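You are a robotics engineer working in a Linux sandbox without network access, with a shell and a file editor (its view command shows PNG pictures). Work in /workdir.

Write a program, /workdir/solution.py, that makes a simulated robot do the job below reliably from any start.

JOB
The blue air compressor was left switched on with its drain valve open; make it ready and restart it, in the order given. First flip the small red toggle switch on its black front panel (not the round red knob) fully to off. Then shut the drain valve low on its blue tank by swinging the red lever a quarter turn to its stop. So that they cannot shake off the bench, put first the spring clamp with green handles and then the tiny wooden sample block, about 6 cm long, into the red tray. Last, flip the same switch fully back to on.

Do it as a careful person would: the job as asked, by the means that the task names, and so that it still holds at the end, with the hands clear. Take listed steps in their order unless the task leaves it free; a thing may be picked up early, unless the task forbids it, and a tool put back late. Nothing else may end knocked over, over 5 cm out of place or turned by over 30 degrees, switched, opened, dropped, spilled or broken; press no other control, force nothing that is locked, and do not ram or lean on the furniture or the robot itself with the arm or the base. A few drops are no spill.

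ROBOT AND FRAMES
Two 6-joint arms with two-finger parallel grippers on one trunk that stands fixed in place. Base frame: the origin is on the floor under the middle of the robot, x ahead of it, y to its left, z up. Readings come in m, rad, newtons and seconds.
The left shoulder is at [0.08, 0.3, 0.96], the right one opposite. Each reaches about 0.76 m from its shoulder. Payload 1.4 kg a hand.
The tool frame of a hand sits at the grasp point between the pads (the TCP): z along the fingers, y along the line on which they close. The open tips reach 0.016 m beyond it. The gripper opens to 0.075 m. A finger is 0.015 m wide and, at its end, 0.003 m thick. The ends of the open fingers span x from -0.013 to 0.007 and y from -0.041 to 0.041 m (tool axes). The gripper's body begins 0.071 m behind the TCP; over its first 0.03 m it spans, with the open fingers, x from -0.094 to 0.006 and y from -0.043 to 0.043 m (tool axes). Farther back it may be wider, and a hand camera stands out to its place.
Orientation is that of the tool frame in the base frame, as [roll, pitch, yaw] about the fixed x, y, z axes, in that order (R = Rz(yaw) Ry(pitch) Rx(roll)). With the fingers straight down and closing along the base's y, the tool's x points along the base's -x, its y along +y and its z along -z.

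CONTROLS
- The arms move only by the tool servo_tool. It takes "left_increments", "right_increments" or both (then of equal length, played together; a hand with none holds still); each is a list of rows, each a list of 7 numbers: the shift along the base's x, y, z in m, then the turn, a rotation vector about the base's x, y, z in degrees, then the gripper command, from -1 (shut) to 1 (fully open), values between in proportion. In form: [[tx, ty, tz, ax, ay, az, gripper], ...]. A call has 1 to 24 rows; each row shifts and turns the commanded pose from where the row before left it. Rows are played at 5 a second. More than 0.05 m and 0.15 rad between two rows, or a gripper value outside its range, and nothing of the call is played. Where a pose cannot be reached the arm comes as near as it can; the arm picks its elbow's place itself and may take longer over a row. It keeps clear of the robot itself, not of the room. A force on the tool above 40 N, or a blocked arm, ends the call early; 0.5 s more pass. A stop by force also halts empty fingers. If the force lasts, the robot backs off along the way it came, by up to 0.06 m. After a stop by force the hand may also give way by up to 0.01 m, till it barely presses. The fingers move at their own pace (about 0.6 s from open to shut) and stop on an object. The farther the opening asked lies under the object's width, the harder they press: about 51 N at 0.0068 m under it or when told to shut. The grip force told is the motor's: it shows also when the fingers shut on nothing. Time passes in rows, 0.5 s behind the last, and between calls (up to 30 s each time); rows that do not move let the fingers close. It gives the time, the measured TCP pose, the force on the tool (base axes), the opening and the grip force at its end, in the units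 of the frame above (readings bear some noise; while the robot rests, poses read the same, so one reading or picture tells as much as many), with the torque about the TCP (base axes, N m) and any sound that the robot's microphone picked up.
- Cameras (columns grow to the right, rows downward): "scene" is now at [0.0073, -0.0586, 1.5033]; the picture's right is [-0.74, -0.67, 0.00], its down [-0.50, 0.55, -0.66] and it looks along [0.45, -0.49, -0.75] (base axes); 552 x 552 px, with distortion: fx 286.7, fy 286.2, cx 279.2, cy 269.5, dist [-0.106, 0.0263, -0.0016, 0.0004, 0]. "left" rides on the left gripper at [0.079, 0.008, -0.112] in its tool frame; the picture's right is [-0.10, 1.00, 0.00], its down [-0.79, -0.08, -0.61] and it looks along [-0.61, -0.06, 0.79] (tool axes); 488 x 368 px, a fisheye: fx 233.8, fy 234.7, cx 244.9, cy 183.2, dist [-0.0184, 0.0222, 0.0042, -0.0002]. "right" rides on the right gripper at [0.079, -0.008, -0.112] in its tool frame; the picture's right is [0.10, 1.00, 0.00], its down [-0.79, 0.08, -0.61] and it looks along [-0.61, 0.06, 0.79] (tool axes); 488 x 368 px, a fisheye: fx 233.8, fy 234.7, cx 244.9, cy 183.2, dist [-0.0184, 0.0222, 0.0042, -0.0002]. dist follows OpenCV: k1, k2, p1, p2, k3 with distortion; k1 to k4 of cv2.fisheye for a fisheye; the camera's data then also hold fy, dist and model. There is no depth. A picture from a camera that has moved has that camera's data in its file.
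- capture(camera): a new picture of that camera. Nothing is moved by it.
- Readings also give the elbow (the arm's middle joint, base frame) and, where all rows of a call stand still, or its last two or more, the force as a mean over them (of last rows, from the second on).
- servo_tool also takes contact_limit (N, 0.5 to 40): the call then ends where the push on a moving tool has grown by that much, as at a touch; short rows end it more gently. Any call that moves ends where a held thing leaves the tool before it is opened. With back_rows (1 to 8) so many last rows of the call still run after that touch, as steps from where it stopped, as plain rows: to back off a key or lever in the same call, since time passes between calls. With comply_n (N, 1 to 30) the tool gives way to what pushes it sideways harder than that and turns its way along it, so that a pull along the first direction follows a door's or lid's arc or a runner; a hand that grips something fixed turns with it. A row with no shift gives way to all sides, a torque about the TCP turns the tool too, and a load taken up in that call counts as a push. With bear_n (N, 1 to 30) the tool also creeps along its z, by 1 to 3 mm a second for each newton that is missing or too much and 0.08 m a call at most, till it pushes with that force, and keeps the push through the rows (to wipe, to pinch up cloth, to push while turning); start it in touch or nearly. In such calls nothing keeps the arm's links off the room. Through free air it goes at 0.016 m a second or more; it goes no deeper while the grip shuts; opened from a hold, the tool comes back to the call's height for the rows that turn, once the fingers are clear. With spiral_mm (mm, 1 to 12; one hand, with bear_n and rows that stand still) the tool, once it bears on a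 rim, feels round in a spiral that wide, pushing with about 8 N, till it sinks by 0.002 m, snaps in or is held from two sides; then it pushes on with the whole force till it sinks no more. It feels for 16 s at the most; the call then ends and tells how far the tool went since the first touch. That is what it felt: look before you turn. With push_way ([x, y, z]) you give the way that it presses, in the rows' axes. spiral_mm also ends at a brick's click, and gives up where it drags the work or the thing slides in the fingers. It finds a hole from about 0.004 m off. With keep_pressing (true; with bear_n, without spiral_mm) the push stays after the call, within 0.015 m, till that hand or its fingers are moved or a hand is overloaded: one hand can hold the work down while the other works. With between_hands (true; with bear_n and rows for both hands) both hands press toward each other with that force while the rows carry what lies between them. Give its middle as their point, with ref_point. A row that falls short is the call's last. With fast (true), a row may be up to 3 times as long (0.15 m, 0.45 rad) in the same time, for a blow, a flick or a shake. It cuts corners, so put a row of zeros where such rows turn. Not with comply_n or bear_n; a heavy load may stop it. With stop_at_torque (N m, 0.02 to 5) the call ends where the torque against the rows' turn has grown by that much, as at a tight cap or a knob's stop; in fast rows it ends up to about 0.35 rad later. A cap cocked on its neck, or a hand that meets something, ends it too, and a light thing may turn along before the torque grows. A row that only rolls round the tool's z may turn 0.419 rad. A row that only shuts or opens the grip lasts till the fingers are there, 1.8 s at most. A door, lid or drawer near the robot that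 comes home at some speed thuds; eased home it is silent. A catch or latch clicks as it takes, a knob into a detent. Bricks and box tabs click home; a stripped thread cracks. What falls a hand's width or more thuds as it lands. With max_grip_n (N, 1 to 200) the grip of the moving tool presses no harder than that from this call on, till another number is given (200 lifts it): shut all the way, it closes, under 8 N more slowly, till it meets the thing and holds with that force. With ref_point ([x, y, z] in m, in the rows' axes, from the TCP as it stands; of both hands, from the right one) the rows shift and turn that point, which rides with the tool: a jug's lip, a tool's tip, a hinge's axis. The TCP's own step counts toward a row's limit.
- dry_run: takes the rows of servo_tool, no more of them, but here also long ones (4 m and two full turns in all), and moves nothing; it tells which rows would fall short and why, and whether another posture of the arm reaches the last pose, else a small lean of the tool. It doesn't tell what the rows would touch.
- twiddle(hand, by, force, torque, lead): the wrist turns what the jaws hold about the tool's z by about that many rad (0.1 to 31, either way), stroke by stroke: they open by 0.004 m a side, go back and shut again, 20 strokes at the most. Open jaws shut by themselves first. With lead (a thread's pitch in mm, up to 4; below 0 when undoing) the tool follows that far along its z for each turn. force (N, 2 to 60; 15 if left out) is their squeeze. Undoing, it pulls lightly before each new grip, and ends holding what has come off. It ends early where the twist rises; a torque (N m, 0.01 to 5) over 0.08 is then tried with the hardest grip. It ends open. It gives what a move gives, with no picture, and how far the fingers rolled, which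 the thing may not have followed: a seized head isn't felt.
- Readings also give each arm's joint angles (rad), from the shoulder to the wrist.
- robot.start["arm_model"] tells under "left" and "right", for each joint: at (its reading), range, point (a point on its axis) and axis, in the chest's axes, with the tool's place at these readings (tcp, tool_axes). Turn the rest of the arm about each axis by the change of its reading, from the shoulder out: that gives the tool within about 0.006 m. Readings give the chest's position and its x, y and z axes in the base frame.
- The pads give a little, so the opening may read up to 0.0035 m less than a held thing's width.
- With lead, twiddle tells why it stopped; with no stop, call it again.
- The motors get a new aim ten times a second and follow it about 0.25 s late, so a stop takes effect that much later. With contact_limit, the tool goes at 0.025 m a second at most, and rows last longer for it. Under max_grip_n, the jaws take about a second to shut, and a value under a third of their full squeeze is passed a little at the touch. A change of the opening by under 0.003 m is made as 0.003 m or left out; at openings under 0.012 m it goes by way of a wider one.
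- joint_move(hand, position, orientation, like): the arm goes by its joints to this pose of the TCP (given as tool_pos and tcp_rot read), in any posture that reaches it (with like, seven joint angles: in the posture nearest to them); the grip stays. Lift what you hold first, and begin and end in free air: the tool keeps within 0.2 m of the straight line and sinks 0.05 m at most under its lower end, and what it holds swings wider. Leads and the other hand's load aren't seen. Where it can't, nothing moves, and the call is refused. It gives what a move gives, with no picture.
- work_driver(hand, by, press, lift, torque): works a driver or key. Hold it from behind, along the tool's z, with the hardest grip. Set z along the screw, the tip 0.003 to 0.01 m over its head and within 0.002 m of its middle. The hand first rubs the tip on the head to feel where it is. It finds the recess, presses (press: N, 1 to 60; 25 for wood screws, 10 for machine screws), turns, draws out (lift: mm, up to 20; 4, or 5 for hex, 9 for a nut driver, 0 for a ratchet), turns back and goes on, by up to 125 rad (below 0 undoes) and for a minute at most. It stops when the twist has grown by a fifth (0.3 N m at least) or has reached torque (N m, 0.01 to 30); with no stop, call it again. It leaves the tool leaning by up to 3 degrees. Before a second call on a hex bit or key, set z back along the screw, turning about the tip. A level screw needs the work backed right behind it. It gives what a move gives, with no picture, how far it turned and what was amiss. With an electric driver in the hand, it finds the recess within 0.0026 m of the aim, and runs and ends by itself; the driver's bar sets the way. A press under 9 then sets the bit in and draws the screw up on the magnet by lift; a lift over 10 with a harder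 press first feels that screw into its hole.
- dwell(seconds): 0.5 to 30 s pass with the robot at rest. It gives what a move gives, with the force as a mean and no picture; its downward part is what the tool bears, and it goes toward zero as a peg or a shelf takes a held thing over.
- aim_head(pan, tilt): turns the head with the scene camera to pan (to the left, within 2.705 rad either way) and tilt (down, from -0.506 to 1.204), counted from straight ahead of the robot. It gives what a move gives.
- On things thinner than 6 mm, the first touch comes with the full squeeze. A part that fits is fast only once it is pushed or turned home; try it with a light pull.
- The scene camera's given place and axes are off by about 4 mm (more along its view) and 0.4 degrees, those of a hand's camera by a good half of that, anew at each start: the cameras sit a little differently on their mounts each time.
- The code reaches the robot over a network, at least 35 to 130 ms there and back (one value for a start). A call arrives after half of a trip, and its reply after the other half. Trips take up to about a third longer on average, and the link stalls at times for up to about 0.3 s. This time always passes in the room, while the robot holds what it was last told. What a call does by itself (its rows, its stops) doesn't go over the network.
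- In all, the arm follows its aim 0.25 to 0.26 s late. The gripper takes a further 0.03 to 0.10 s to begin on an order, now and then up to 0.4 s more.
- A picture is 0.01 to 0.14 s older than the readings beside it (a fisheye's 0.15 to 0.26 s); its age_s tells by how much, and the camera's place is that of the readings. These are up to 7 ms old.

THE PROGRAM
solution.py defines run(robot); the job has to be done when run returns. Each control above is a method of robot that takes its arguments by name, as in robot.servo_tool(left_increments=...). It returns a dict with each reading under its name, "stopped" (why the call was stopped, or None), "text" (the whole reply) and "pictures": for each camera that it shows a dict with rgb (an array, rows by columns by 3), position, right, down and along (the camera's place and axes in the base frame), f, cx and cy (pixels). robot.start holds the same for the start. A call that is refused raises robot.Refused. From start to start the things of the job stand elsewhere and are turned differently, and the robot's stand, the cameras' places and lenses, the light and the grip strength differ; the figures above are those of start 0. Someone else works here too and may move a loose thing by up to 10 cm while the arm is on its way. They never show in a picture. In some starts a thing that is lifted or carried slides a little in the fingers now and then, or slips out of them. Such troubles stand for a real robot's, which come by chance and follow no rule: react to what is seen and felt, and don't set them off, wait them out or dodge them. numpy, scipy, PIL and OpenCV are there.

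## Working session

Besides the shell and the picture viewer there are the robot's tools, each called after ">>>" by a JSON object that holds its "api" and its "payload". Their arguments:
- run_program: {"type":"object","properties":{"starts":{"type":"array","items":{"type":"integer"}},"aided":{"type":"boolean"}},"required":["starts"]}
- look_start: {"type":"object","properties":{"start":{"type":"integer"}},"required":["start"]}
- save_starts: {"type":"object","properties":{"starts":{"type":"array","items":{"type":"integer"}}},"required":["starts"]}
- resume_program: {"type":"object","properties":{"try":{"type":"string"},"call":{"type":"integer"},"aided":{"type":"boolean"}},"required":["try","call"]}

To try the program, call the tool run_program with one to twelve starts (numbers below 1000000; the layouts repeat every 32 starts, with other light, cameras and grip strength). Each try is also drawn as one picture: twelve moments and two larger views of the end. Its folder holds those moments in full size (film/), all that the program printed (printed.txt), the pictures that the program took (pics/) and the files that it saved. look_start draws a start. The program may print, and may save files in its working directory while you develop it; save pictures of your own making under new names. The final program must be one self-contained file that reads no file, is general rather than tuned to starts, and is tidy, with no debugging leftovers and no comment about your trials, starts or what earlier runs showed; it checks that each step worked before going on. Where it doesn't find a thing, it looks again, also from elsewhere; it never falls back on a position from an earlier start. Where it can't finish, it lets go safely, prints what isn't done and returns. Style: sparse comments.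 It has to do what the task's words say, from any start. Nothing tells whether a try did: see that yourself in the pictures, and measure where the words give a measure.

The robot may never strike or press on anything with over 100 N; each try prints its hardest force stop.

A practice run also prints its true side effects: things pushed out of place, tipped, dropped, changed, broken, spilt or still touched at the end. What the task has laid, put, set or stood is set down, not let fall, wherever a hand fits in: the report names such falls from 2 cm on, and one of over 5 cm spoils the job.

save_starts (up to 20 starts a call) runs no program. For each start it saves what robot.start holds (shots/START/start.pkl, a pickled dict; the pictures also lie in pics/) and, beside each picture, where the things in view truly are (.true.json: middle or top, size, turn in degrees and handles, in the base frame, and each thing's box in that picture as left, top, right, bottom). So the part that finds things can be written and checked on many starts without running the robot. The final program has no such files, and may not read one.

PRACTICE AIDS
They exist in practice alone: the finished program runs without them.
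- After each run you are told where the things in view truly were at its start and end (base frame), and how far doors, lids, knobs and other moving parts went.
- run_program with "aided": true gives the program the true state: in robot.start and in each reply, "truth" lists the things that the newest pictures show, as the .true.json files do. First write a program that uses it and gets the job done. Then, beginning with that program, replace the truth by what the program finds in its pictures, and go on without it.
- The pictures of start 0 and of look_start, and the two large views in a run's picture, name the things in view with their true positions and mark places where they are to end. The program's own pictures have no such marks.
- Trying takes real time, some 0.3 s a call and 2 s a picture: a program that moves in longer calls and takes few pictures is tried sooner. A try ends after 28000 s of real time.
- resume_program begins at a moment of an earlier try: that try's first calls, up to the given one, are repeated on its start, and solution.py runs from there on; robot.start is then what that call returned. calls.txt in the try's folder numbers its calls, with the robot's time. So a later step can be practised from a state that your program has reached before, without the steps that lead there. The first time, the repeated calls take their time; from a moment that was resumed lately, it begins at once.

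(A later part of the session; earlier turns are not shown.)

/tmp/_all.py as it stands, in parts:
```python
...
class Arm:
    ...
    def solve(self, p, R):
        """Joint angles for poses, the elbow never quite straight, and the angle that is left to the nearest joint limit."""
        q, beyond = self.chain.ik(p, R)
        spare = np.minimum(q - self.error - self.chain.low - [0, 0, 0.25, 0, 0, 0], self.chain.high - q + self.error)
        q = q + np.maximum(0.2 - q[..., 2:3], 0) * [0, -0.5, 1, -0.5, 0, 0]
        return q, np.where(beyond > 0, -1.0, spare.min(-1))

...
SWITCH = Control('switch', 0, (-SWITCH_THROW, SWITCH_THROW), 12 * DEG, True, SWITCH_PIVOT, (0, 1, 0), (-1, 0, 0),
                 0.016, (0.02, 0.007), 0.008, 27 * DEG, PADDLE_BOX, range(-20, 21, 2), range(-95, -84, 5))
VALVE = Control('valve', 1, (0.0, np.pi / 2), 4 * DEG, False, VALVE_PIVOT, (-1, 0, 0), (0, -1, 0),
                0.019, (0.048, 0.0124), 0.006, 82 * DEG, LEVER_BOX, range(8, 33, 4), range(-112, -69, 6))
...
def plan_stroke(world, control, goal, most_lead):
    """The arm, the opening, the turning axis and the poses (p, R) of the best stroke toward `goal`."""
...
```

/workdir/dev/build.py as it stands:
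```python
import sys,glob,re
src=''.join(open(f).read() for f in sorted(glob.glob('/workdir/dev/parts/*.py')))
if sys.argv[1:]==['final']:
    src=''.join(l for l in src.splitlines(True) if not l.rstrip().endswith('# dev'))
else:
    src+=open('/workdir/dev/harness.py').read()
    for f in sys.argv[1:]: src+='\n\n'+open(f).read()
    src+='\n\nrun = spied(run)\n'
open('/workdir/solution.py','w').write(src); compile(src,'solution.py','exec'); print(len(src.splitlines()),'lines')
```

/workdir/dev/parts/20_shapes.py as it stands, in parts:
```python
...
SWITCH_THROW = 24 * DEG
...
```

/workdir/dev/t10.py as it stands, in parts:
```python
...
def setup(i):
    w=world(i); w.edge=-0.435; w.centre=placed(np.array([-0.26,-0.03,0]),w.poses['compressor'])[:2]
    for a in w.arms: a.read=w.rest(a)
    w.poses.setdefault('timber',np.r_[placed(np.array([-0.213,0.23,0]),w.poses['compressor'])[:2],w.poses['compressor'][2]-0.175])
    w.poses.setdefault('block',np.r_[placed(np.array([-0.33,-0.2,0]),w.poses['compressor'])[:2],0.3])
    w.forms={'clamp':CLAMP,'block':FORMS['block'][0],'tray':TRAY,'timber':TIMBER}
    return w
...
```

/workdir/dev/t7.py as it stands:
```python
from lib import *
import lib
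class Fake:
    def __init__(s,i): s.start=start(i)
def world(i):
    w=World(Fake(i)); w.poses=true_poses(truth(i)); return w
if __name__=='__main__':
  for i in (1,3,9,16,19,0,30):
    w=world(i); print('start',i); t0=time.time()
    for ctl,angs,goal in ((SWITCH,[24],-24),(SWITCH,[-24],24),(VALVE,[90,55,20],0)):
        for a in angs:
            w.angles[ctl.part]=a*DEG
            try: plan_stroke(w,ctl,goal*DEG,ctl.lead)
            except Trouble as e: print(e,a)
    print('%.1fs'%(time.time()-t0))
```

```bash
cd /workdir/dev && cat > t59.py <<'E'
# stroke plans over layouts
from t10 import *
for i in eval(sys.argv[1]):
    w=setup(i); out=[]; lib.trace=lambda *x,**k: out.append(x[0])
    for c,ang,goal in ((SWITCH,(SWITCH_THROW,1.57),-SWITCH_THROW),(SWITCH,(-SWITCH_THROW,0),SWITCH_THROW),(VALVE,(-SWITCH_THROW,1.57),0),(VALVE,(-SWITCH_THROW,1.0),0),(VALVE,(-SWITCH_THROW,.2),0)):
        w.angles=np.array(ang)
        try:
            arm,op,ax,p,R=plan_stroke(w,c,goal,c.lead); m=out[-1].split(); out[-1]='%s %s sp%.2f t%s %s'%(m[2][0],m[6],arm.solve(p,R)[0][:,2].min(),m[m.index('turn')+1],out[-1].split('gaps')[1])
        except Trouble: out.append('XXX')
    print(i,' | '.join(out),flush=True)
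E
(timeout 560 python t59.py "range(0,16)" > /tmp/a.txt 2>&1 & timeout 560 python t59.py "range(16,32)" > /tmp/b.txt 2>&1; wait); cat /tmp/a.txt /tmp/b.txt | sed 's/\. */ /g; s/  */ /g; s/\([0-9]\) \([0-9][0-9]\) sp0 /\1.\2 e./g'
```

```text
0 r 1 39 sp1 30 t11 [ 3 25 85 ] | r 1 02 sp1 14 t17 [ 2 53 113 ] | r 4 31 sp1 08 t46 [ 3 16 20 ] | r 3 17 sp1 11 t29 [ 3 17 25 ] | r 2 13 sp1 05 t23 [ 3 10 13 ]
1 l 1 02 sp1 15 t17 [ 2 31 64 ] | l 1.02 e.98 t17 [ 2 62 113 ] | l 4 46 sp1 13 t29 [ 4 19 28 ] | l 3 16 sp1 09 t29 [ 3 17 25 ] | l 2 14 sp1 07 t17 [ 2 15 28 ]
2 l 1.02 e.89 t17 [ 2 39 63 ] | l 1.02 e.67 t17 [ 2 62 113 ] | l 4.32 e.78 t46 [ 3 16 20 ] | l 3.16 e.85 t29 [ 3 17 25 ] | l 2.14 e.82 t17 [ 2 15 28 ]
3 l 1.02 e.66 t17 [ 2 43 62 ] | l 1.13 e.42 t11 [ 3 67 129 ] | l 4.35 e.52 t46 [ 3 16 20 ] | l 3.16 e.63 t29 [ 3 17 25 ] | l 2.14 e.59 t17 [ 2 15 28 ]
4 l 1 02 sp1 04 t17 [ 2 35 64 ] | l 1.02 e.86 t17 [ 2 62 113 ] | l 4.31 e.95 t46 [ 3 16 20 ] | l 3.16 e.99 t29 [ 3 17 25 ] | l 2.14 e.97 t17 [ 2 15 28 ]
5 l 1 02 sp1 15 t17 [ 2 31 64 ] | l 1.02 e.98 t17 [ 2 62 113 ] | l 4 31 sp1 06 t46 [ 3 16 20 ] | l 3 16 sp1 09 t29 [ 3 17 25 ] | l 2 14 sp1 07 t17 [ 2 15 28 ]
6 l 1 02 sp1 35 t17 [ 2 37 63 ] | l 1 02 sp1 20 t17 [ 2 62 113 ] | l 4 64 sp1 33 t40 [ 4 13 28 ] | l 3 26 sp1 33 t23 [ 3 17 34 ] | l 2 14 sp1 31 t17 [ 2 15 28 ]
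7 l 1 02 sp1 39 t17 [ 2 34 64 ] | l 1 02 sp1 24 t17 [ 2 62 113 ] | l 4 31 sp1 32 t46 [ 3 16 20 ] | l 3 17 sp1 35 t29 [ 3 17 25 ] | l 2 13 sp1 35 t23 [ 3 10 13 ]
8 l 1.02 e.66 t17 [ 2 43 62 ] | l 1.13 e.42 t11 [ 3 67 129 ] | l 4.35 e.52 t46 [ 3 16 20 ] | l 3.16 e.63 t29 [ 3 17 25 ] | l 2.14 e.60 t17 [ 2 15 28 ]
9 l 1.27 e.31 t17 [ 2 48 68 ] | r 1.11 e.47 t11 [ 3 67 129 ] | r 4.64 e.50 t40 [ 4 13 28 ] | l 3.38 e.43 t23 [ 5 12 19 ] | r 2.35 e.35 t17 [ 3 10 29 ]
10 r 1 39 sp1 30 t11 [ 3 25 85 ] | r 1 02 sp1 14 t17 [ 2 53 113 ] | r 4 31 sp1 08 t46 [ 3 16 20 ] | r 3 17 sp1 11 t29 [ 3 17 25 ] | r 2 13 sp1 04 t23 [ 3 10 13 ]
11 l 1 02 sp1 15 t17 [ 2 31 64 ] | l 1.02 e.98 t17 [ 2 62 113 ] | l 4 31 sp1 06 t46 [ 3 16 20 ] | l 3 16 sp1 09 t29 [ 3 17 25 ] | l 2 14 sp1 07 t17 [ 2 15 28 ]
12 l 1 02 sp1 39 t17 [ 2 34 64 ] | l 1 02 sp1 24 t17 [ 2 62 113 ] | l 4 31 sp1 32 t46 [ 3 16 20 ] | l 3 17 sp1 35 t29 [ 3 17 25 ] | l 2 13 sp1 34 t23 [ 3 10 13 ]
13 l 1.27 e.31 t17 [ 2 48 68 ] | r 1.11 e.47 t11 [ 3 67 129 ] | r 4.64 e.50 t40 [ 4 13 28 ] | l 3.38 e.43 t23 [ 5 12 19 ] | r 2.35 e.35 t17 [ 3 10 29 ]
14 l 1.02 e.66 t17 [ 2 43 62 ] | l 1.13 e.42 t11 [ 3 67 129 ] | l 4.45 e.67 t29 [ 4 19 28 ] | l 3.16 e.63 t29 [ 3 17 25 ] | l 2.14 e.60 t17 [ 2 15 28 ]
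15 l 1.02 e.66 t17 [ 2 43 62 ] | l 1.13 e.42 t11 [ 3 67 129 ] | l 4.35 e.52 t46 [ 3 16 20 ] | l 3.16 e.63 t29 [ 3 17 25 ] | l 2.14 e.60 t17 [ 2 15 28 ]
16 r 1 02 sp1 24 t17 [ 2 40 63 ] | r 1 02 sp1 08 t17 [ 2 67 113 ] | r 5.10 e.69 t52 [ 2 9 14 ] | r 2.11 e.65 t57 [ 6 11 12 ] | l 1.18 e.52 t17 [ 4 17 28 ]
17 l 1 07 sp1 50 t17 [ 2 24 65 ] | l 1 02 sp1 36 t17 [ 2 62 113 ] | l 4 31 sp1 43 t46 [ 3 16 20 ] | l 3 20 sp1 45 t29 [ 3 17 25 ] | l 2 05 sp1 42 t23 [ 3 10 13 ]
18 l 1 02 sp1 22 t17 [ 2 41 63 ] | l 1 02 sp1 06 t17 [ 2 62 113 ] | l 4 33 sp1 16 t46 [ 3 16 20 ] | l 3 16 sp1 21 t29 [ 3 17 25 ] | l 2 14 sp1 19 t17 [ 2 15 28 ]
19 l 1 02 sp1 05 t17 [ 2 42 62 ] | l 1.02 e.86 t17 [ 2 62 112 ] | r 4.33 e.53 t40 [ 4 14 20 ] | l 3 16 sp1 04 t29 [ 3 17 25 ] | l 2 14 sp1 03 t17 [ 2 15 28 ]
20 l 1 02 sp1 15 t17 [ 2 31 64 ] | l 1.02 e.98 t17 [ 2 62 113 ] | l 4 31 sp1 06 t46 [ 3 16 20 ] | l 3 16 sp1 09 t29 [ 3 17 25 ] | l 2 14 sp1 07 t17 [ 2 15 28 ]
21 l 1 02 sp1 05 t17 [ 2 44 62 ] | l 1.02 e.86 t17 [ 2 62 112 ] | l 4 48 sp1 04 t34 [ 4 15 28 ] | l 3 26 sp1 06 t23 [ 3 17 34 ] | l 2 14 sp1 03 t17 [ 2 15 28 ]
22 l 1.02 e.89 t17 [ 2 40 63 ] | l 1.02 e.67 t17 [ 2 62 113 ] | l 4.32 e.79 t46 [ 3 16 20 ] | l 3.16 e.85 t29 [ 3 17 25 ] | l 2.14 e.82 t17 [ 2 15 28 ]
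23 l 1.26 e.31 t17 [ 2 48 68 ] | r 1.10 e.39 t17 [ 2 52 112 ] | r 4.64 e.51 t40 [ 4 13 28 ] | l 3.37 e.43 t23 [ 5 12 19 ] | l 2.35 e.36 t17 [ 3 12 13 ]
24 l 1.27 e.31 t17 [ 2 48 68 ] | r 1.11 e.47 t11 [ 3 67 129 ] | r 4.64 e.50 t40 [ 4 13 28 ] | l 3.38 e.43 t23 [ 5 12 19 ] | r 2.35 e.35 t17 [ 3 10 29 ]
25 l 1.02 e.89 t17 [ 2 40 63 ] | l 1.02 e.67 t17 [ 2 62 113 ] | l 4.32 e.78 t46 [ 3 16 20 ] | l 3.16 e.85 t29 [ 3 17 25 ] | l 2.14 e.82 t17 [ 2 15 28 ]
26 l 1 02 sp1 15 t17 [ 2 31 64 ] | l 1.02 e.98 t17 [ 2 62 113 ] | l 4 31 sp1 06 t46 [ 3 16 20 ] | l 3 16 sp1 09 t29 [ 3 17 25 ] | l 2 14 sp1 07 t17 [ 2 15 28 ]
27 l 1.27 e.31 t17 [ 2 48 68 ] | r 1.11 e.47 t11 [ 3 67 129 ] | r 4.64 e.50 t40 [ 4 13 28 ] | r 3.40 e.38 t23 [ 4 13 34 ] | r 2.35 e.34 t17 [ 3 10 29 ]
28 l 1.02 e.89 t17 [ 2 39 63 ] | l 1.02 e.67 t17 [ 2 62 113 ] | l 4.32 e.78 t46 [ 3 16 20 ] | l 3.16 e.85 t29 [ 3 17 25 ] | l 2.14 e.82 t17 [ 2 15 28 ]
29 l 1 02 sp1 15 t17 [ 2 31 64 ] | l 1.02 e.98 t17 [ 2 62 113 ] | l 4 48 sp1 12 t34 [ 4 15 28 ] | l 3 21 sp1 09 t29 [ 3 17 25 ] | l 2 14 sp1 07 t17 [ 2 15 28 ]
30 l 1.02 e.66 t17 [ 2 36 62 ] | l 1.13 e.42 t11 [ 3 67 129 ] | l 5.30 e.57 t46 [ 5 7 22 ] | l 3.47 e.42 t46 [ 4 10 19 ] | l 2.00 e.58 t23 [ 3 10 22 ]
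31 l 1.02 e.66 t17 [ 2 43 62 ] | l 1.13 e.42 t11 [ 3 67 129 ] | l 4.64 e.61 t40 [ 4 13 28 ] | l 3.26 e.65 t23 [ 3 17 34 ] | l 2.14 e.60 t17 [ 2 15 28 ]
```

```bash
cd /workdir/dev && sed 's/w=setup(i); out=\[\]/w=setup(i); w.shift_to(w.poses["compressor"]+[float(sys.argv[2]),0,0]); out=[]/' t59.py > t60.py; (timeout 560 python t60.py "[9,24,27,16,30,3]" 0.008 > /tmp/a.txt 2>&1 & timeout 560 python t60.py "[9,24,27,16,30,3]" 0.015 > /tmp/b.txt 2>&1; wait); cat /tmp/a.txt /tmp/b.txt | sed 's/\.  */ /g; s/  */ /g'; (timeout 560 python t10.py "range(0,16)" > /tmp/a.txt 2>&1 & timeout 560 python t10.py "range(16,32)" > /tmp/b.txt 2>&1; wait); cat /tmp/a.txt /tmp/b.txt
```

```text
9 r 1.42 sp0.61 t11 [ 4 29 89.] | r 1.25 sp0.43 t11 [ 3 61 122.] | r 4.71 sp0.38 t40 [ 4 13 28.] | l 3.55 sp0.35 t17 [ 5 16 19.] | r 2.48 sp0.34 t23 [ 5 6 22.]
24 r 1.42 sp0.61 t11 [ 4 29 89.] | r 1.25 sp0.43 t11 [ 3 61 121.] | r 4.71 sp0.38 t40 [ 4 13 28.] | l 3.55 sp0.35 t17 [ 5 16 19.] | r 2.48 sp0.34 t23 [ 5 6 22.]
27 r 1.42 sp0.61 t11 [ 4 29 89.] | r 1.25 sp0.43 t11 [ 3 61 121.] | r 4.71 sp0.38 t40 [ 4 13 28.] | r 3.75 sp0.44 t17 [ 4 14 37.] | r 2.48 sp0.34 t23 [ 5 6 22.]
16 r 1.02 sp1.19 t17 [ 2 41 63.] | r 1.02 sp1.03 t17 [ 2 67 113.] | r 5.10 sp0.61 t52 [ 2 9 14.] | r 2.11 sp0.56 t57 [ 6 11 12.] | r 1.18 sp0.56 t17 [ 4 17 28.]
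30 l 1.02 sp0.57 t17 [ 2 36 62.] | l 1.34 sp0.41 t17 [ 3 59 100.] | l 5.30 sp0.46 t46 [ 5 7 22.] | l 3.60 sp0.51 t34 [ 5 8 24.] | l 2.00 sp0.47 t23 [ 3 10 22.]
3 l 1.02 sp0.57 t17 [ 2 43 62.] | l 1.34 sp0.41 t17 [ 3 59 100.] | l 4.37 sp0.40 t46 [ 3 16 20.] | l 3.16 sp0.53 t29 [ 3 17 25.] | l 2.14 sp0.49 t17 [ 2 15 28.]
9 r 1.42 sp0.53 t11 [ 4 29 89.] | r 1.42 sp0.42 t17 [ 2 43 104.] | l 5.30 sp0.34 t11 [ 6 21 22.] | r 4.04 sp0.29 t17 [ 5 11 27.] | r 2.96 sp0.41 t11 [ 5 7 24.]
24 r 1.42 sp0.53 t11 [ 4 29 89.] | r 1.42 sp0.42 t17 [ 2 43 104.] | l 5.30 sp0.34 t11 [ 6 21 22.] | r 4.04 sp0.29 t17 [ 5 11 27.] | r 2.96 sp0.40 t11 [ 5 7 24.]
27 r 1.42 sp0.53 t11 [ 4 29 89.] | r 1.42 sp0.42 t17 [ 2 43 104.] | l 5.63 sp0.30 t17 [ 5 18 22.] | r 4.04 sp0.29 t17 [ 5 11 27.] | r 2.96 sp0.40 t11 [ 5 7 24.]
16 r 1.02 sp1.15 t17 [ 2 41 63.] | r 1.02 sp0.98 t17 [ 2 67 113.] | r 5.10 sp0.52 t52 [ 2 9 14.] | r 2.11 sp0.47 t57 [ 6 11 12.] | r 1.18 sp0.47 t17 [ 4 17 28.]
30 l 1.02 sp0.49 t17 [ 2 36 62.] | l 1.55 sp0.44 t11 [ 3 61 109.] | l 5.38 sp0.43 t40 [ 5 7 22.] | l 3.65 sp0.44 t29 [ 5 10 28.] | l 2.05 sp0.42 t17 [ 3 12 22.]
3 l 1.02 sp0.49 t17 [ 2 43 62.] | l 1.55 sp0.43 t11 [ 3 61 109.] | l 4.37 sp0.50 t40 [ 5 13 14.] | l 3.16 sp0.43 t29 [ 3 17 25.] | l 2.15 sp0.46 t23 [ 3 10 13.]
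0  | c r pick 0.3 lean 8/0 w41 gap 20 f 12 r 23 | b r pick 0.2 lean 8/0 w30 gap 20 f 12 r 31 look 0.68 15.3s
1  | c l pick 1.2 lean -32/11 w41 gap 30 f 34 r 34 | b l pick 0.7 lean -16/0 w59 gap 14 f 11 r 27 look 1.07 12.9s
2  | c r pick 1.9 lean -32/-11 w41 gap 23 f 29 r 28 | b r pick 1.2 lean -8/0 w59 gap 21 f 16 r 33 look 0.89 12.5s
3  | c r pick 1.8 lean -32/11 w41 gap 22 f 11 r 23 | b r pick 0.8 lean -24/0 w59 gap 24 f 16 r 25 look 0.83 13.1s
4  | c l pick 1.9 lean -40/11 w41 gap 23 f 28 r 26 | b l pick 0.9 lean -24/0 w59 gap 21 f 7 r 22 look 0.92 13.6s
5  | c l pick 1.9 lean -24/0 w9 gap 20 f 15 r 22 | b l pick 1.5 lean -32/0 w30 gap 19 f 6 r 17 look 1.07 10.7s
6  | c l pick 1.9 lean -24/0 w9 gap 23 f 32 r 26 | b r pick 2.5 lean -8/0 w59 gap 21 f 19 r 33 look 0.83 16.4s
7  | c l pick 0.8 lean 0/-11 w41 gap 25 f 20 r 25 | b l pick 0.4 lean -24/0 w30 gap 18 f 6 r 23 look 0.82 10.3s
8  | c l pick 0.2 lean -8/0 w41 RELAY | c r pick 0.9 lean -16/-11 w41 gap 21 f 32 r 40 | b r pick 0.7 lean -8/0 w59 gap 21 f 20 r 33 look 0.83 18.5s
9  | c r pick 1.0 lean -24/-11 w41 gap 22 f 15 r 32 | b r pick 0.2 lean -8/0 w30 gap 20 f 11 r 29 look 0.82 14.3s
10  | c r pick 0.2 lean -8/0 w41 gap 23 f 21 r 36 | b r pick 1.1 lean -32/0 w30 RELAY | b r pick 0.6 lean 0/0 w59 gap 21 f 16 r 41 look 0.66 21.1s
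11  | c l pick 1.9 lean -24/0 w9 gap 20 f 15 r 22 | b r pick 1.1 lean -24/0 w30 gap 19 f 13 r 22 look 1.07 11.7s
12  | c l pick 0.9 lean -24/-11 w41 gap 20 f 10 r 29 | b l pick 0.5 lean -24/0 w30 gap 19 f 15 r 25 look 0.82 10.4s
13  | c r pick 1.5 lean -24/11 w41 gap 20 f 16 r 23 | b r pick 3.1 lean -16/0 w30 gap 19 f 14 r 27 look 0.82 13.8s
14  | c r pick 2.0 lean -24/0 w9 gap 20 f 15 r 22 | b r pick 0.2 lean -8/0 w30 gap 19 f 15 r 30 look 0.83 12.9s
15  | c r pick 1.5 lean -32/-11 w41 gap 21 f 29 r 17 | b r pick 0.7 lean -8/0 w59 gap 21 f 19 r 33 look 0.89 11.8s
16  | c r pick 0.3 lean -16/0 w41 gap 23 f 21 r 34 | b r pick 0.7 lean -16/0 w59 gap 21 f 13 r 27 look 0.76 15.6s
17  | c l pick 0.8 lean 0/11 w41 gap 20 f 13 r 41 | b l pick 0.7 lean -32/0 w30 gap 28 f 16 r 20 look 0.86 14.3s
18  | c r pick 1.9 lean -24/0 w9 gap 28 f 24 r 23 | b r pick 0.7 lean -8/0 w59 gap 21 f 15 r 33 look 0.79 17.9s
19  | c r pick 1.9 lean -24/0 w9 gap 20 f 32 r 26 | b r pick 0.2 lean 8/0 w30 gap 22 f 12 r 31 look 0.65 17.3s
20  | c l pick 1.9 lean -24/0 w9 gap 20 f 15 r 22 | b r pick 0.9 lean -24/0 w30 gap 19 f 13 r 22 look 1.07 13.7s
21  | c l pick 0.2 lean -8/0 w41 RELAY | c r pick 0.3 lean -16/0 w41 gap 23 f 21 r 34 | b r pick 0.9 lean 0/0 w59 gap 21 f 10 r 39 look 0.65 24.1s
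22  | c r pick 2.3 lean -32/0 w9 gap 20 f 29 r 19 | b r pick 0.4 lean -24/0 w30 gap 18 f 13 r 22 look 0.89 14.0s
23  | c r pick 1.5 lean -24/-11 w41 gap 22 f 15 r 32 | b r pick 0.2 lean -8/0 w30 gap 20 f 11 r 29 look 0.82 14.6s
24  | c r pick 1.0 lean -24/11 w41 gap 20 f 16 r 23 | b r pick 0.9 lean -16/0 w30 gap 21 f 13 r 27 look 0.82 14.2s
25  | c l pick 0.3 lean -16/0 w41 RELAY | c r pick 1.0 lean -24/-11 w41 gap 23 f 31 r 31 | b r pick 0.7 lean -8/0 w59 gap 21 f 13 r 33 look 0.89 18.0s
26  | c l pick 2.2 lean -32/0 w9 gap 20 f 29 r 19 | b l pick 1.1 lean -32/0 w59 gap 20 f 14 r 17 look 1.07 11.4s
27  | c l pick 0.7 lean 24/0 w41 RELAY | c r pick 0.8 lean 0/-11 w41 gap 20 f 18 r 28 | b r pick 0.4 lean -24/0 w30 gap 19 f 13 r 22 look 0.82 18.5s
28  | c l pick 0.4 lean -24/0 w41 RELAY | c r pick 0.9 lean -16/-11 w41 gap 23 f 32 r 38 | b r pick 0.7 lean -8/0 w59 gap 21 f 8 r 33 look 0.89 17.2s
29  | c l pick 0.8 lean 0/0 w41 RELAY | c l pick 1.9 lean -24/0 w9 gap 20 f 15 r 22 | b r pick 0.4 lean -24/0 w30 gap 19 f 13 r 22 look 1.07 15.0s
30  | c l pick 0.4 lean -24/0 w41 RELAY | c r pick 0.8 lean -8/-11 w41 gap 20 f 16 r 41 | b r pick 0.9 lean -16/0 w30 gap 21 f 13 r 27 look 0.83 14.7s
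31  | c l pick 0.5 lean -24/0 w41 RELAY | c r pick 1.0 lean -24/-11 w41 gap 20 f 13 r 19 | b r pick 1.4 lean -32/0 w59 gap 24 f 16 r 17 look 0.83 13.5s
```

```bash
cd /workdir && python dev/build.py
```

```text
1717 lines
```

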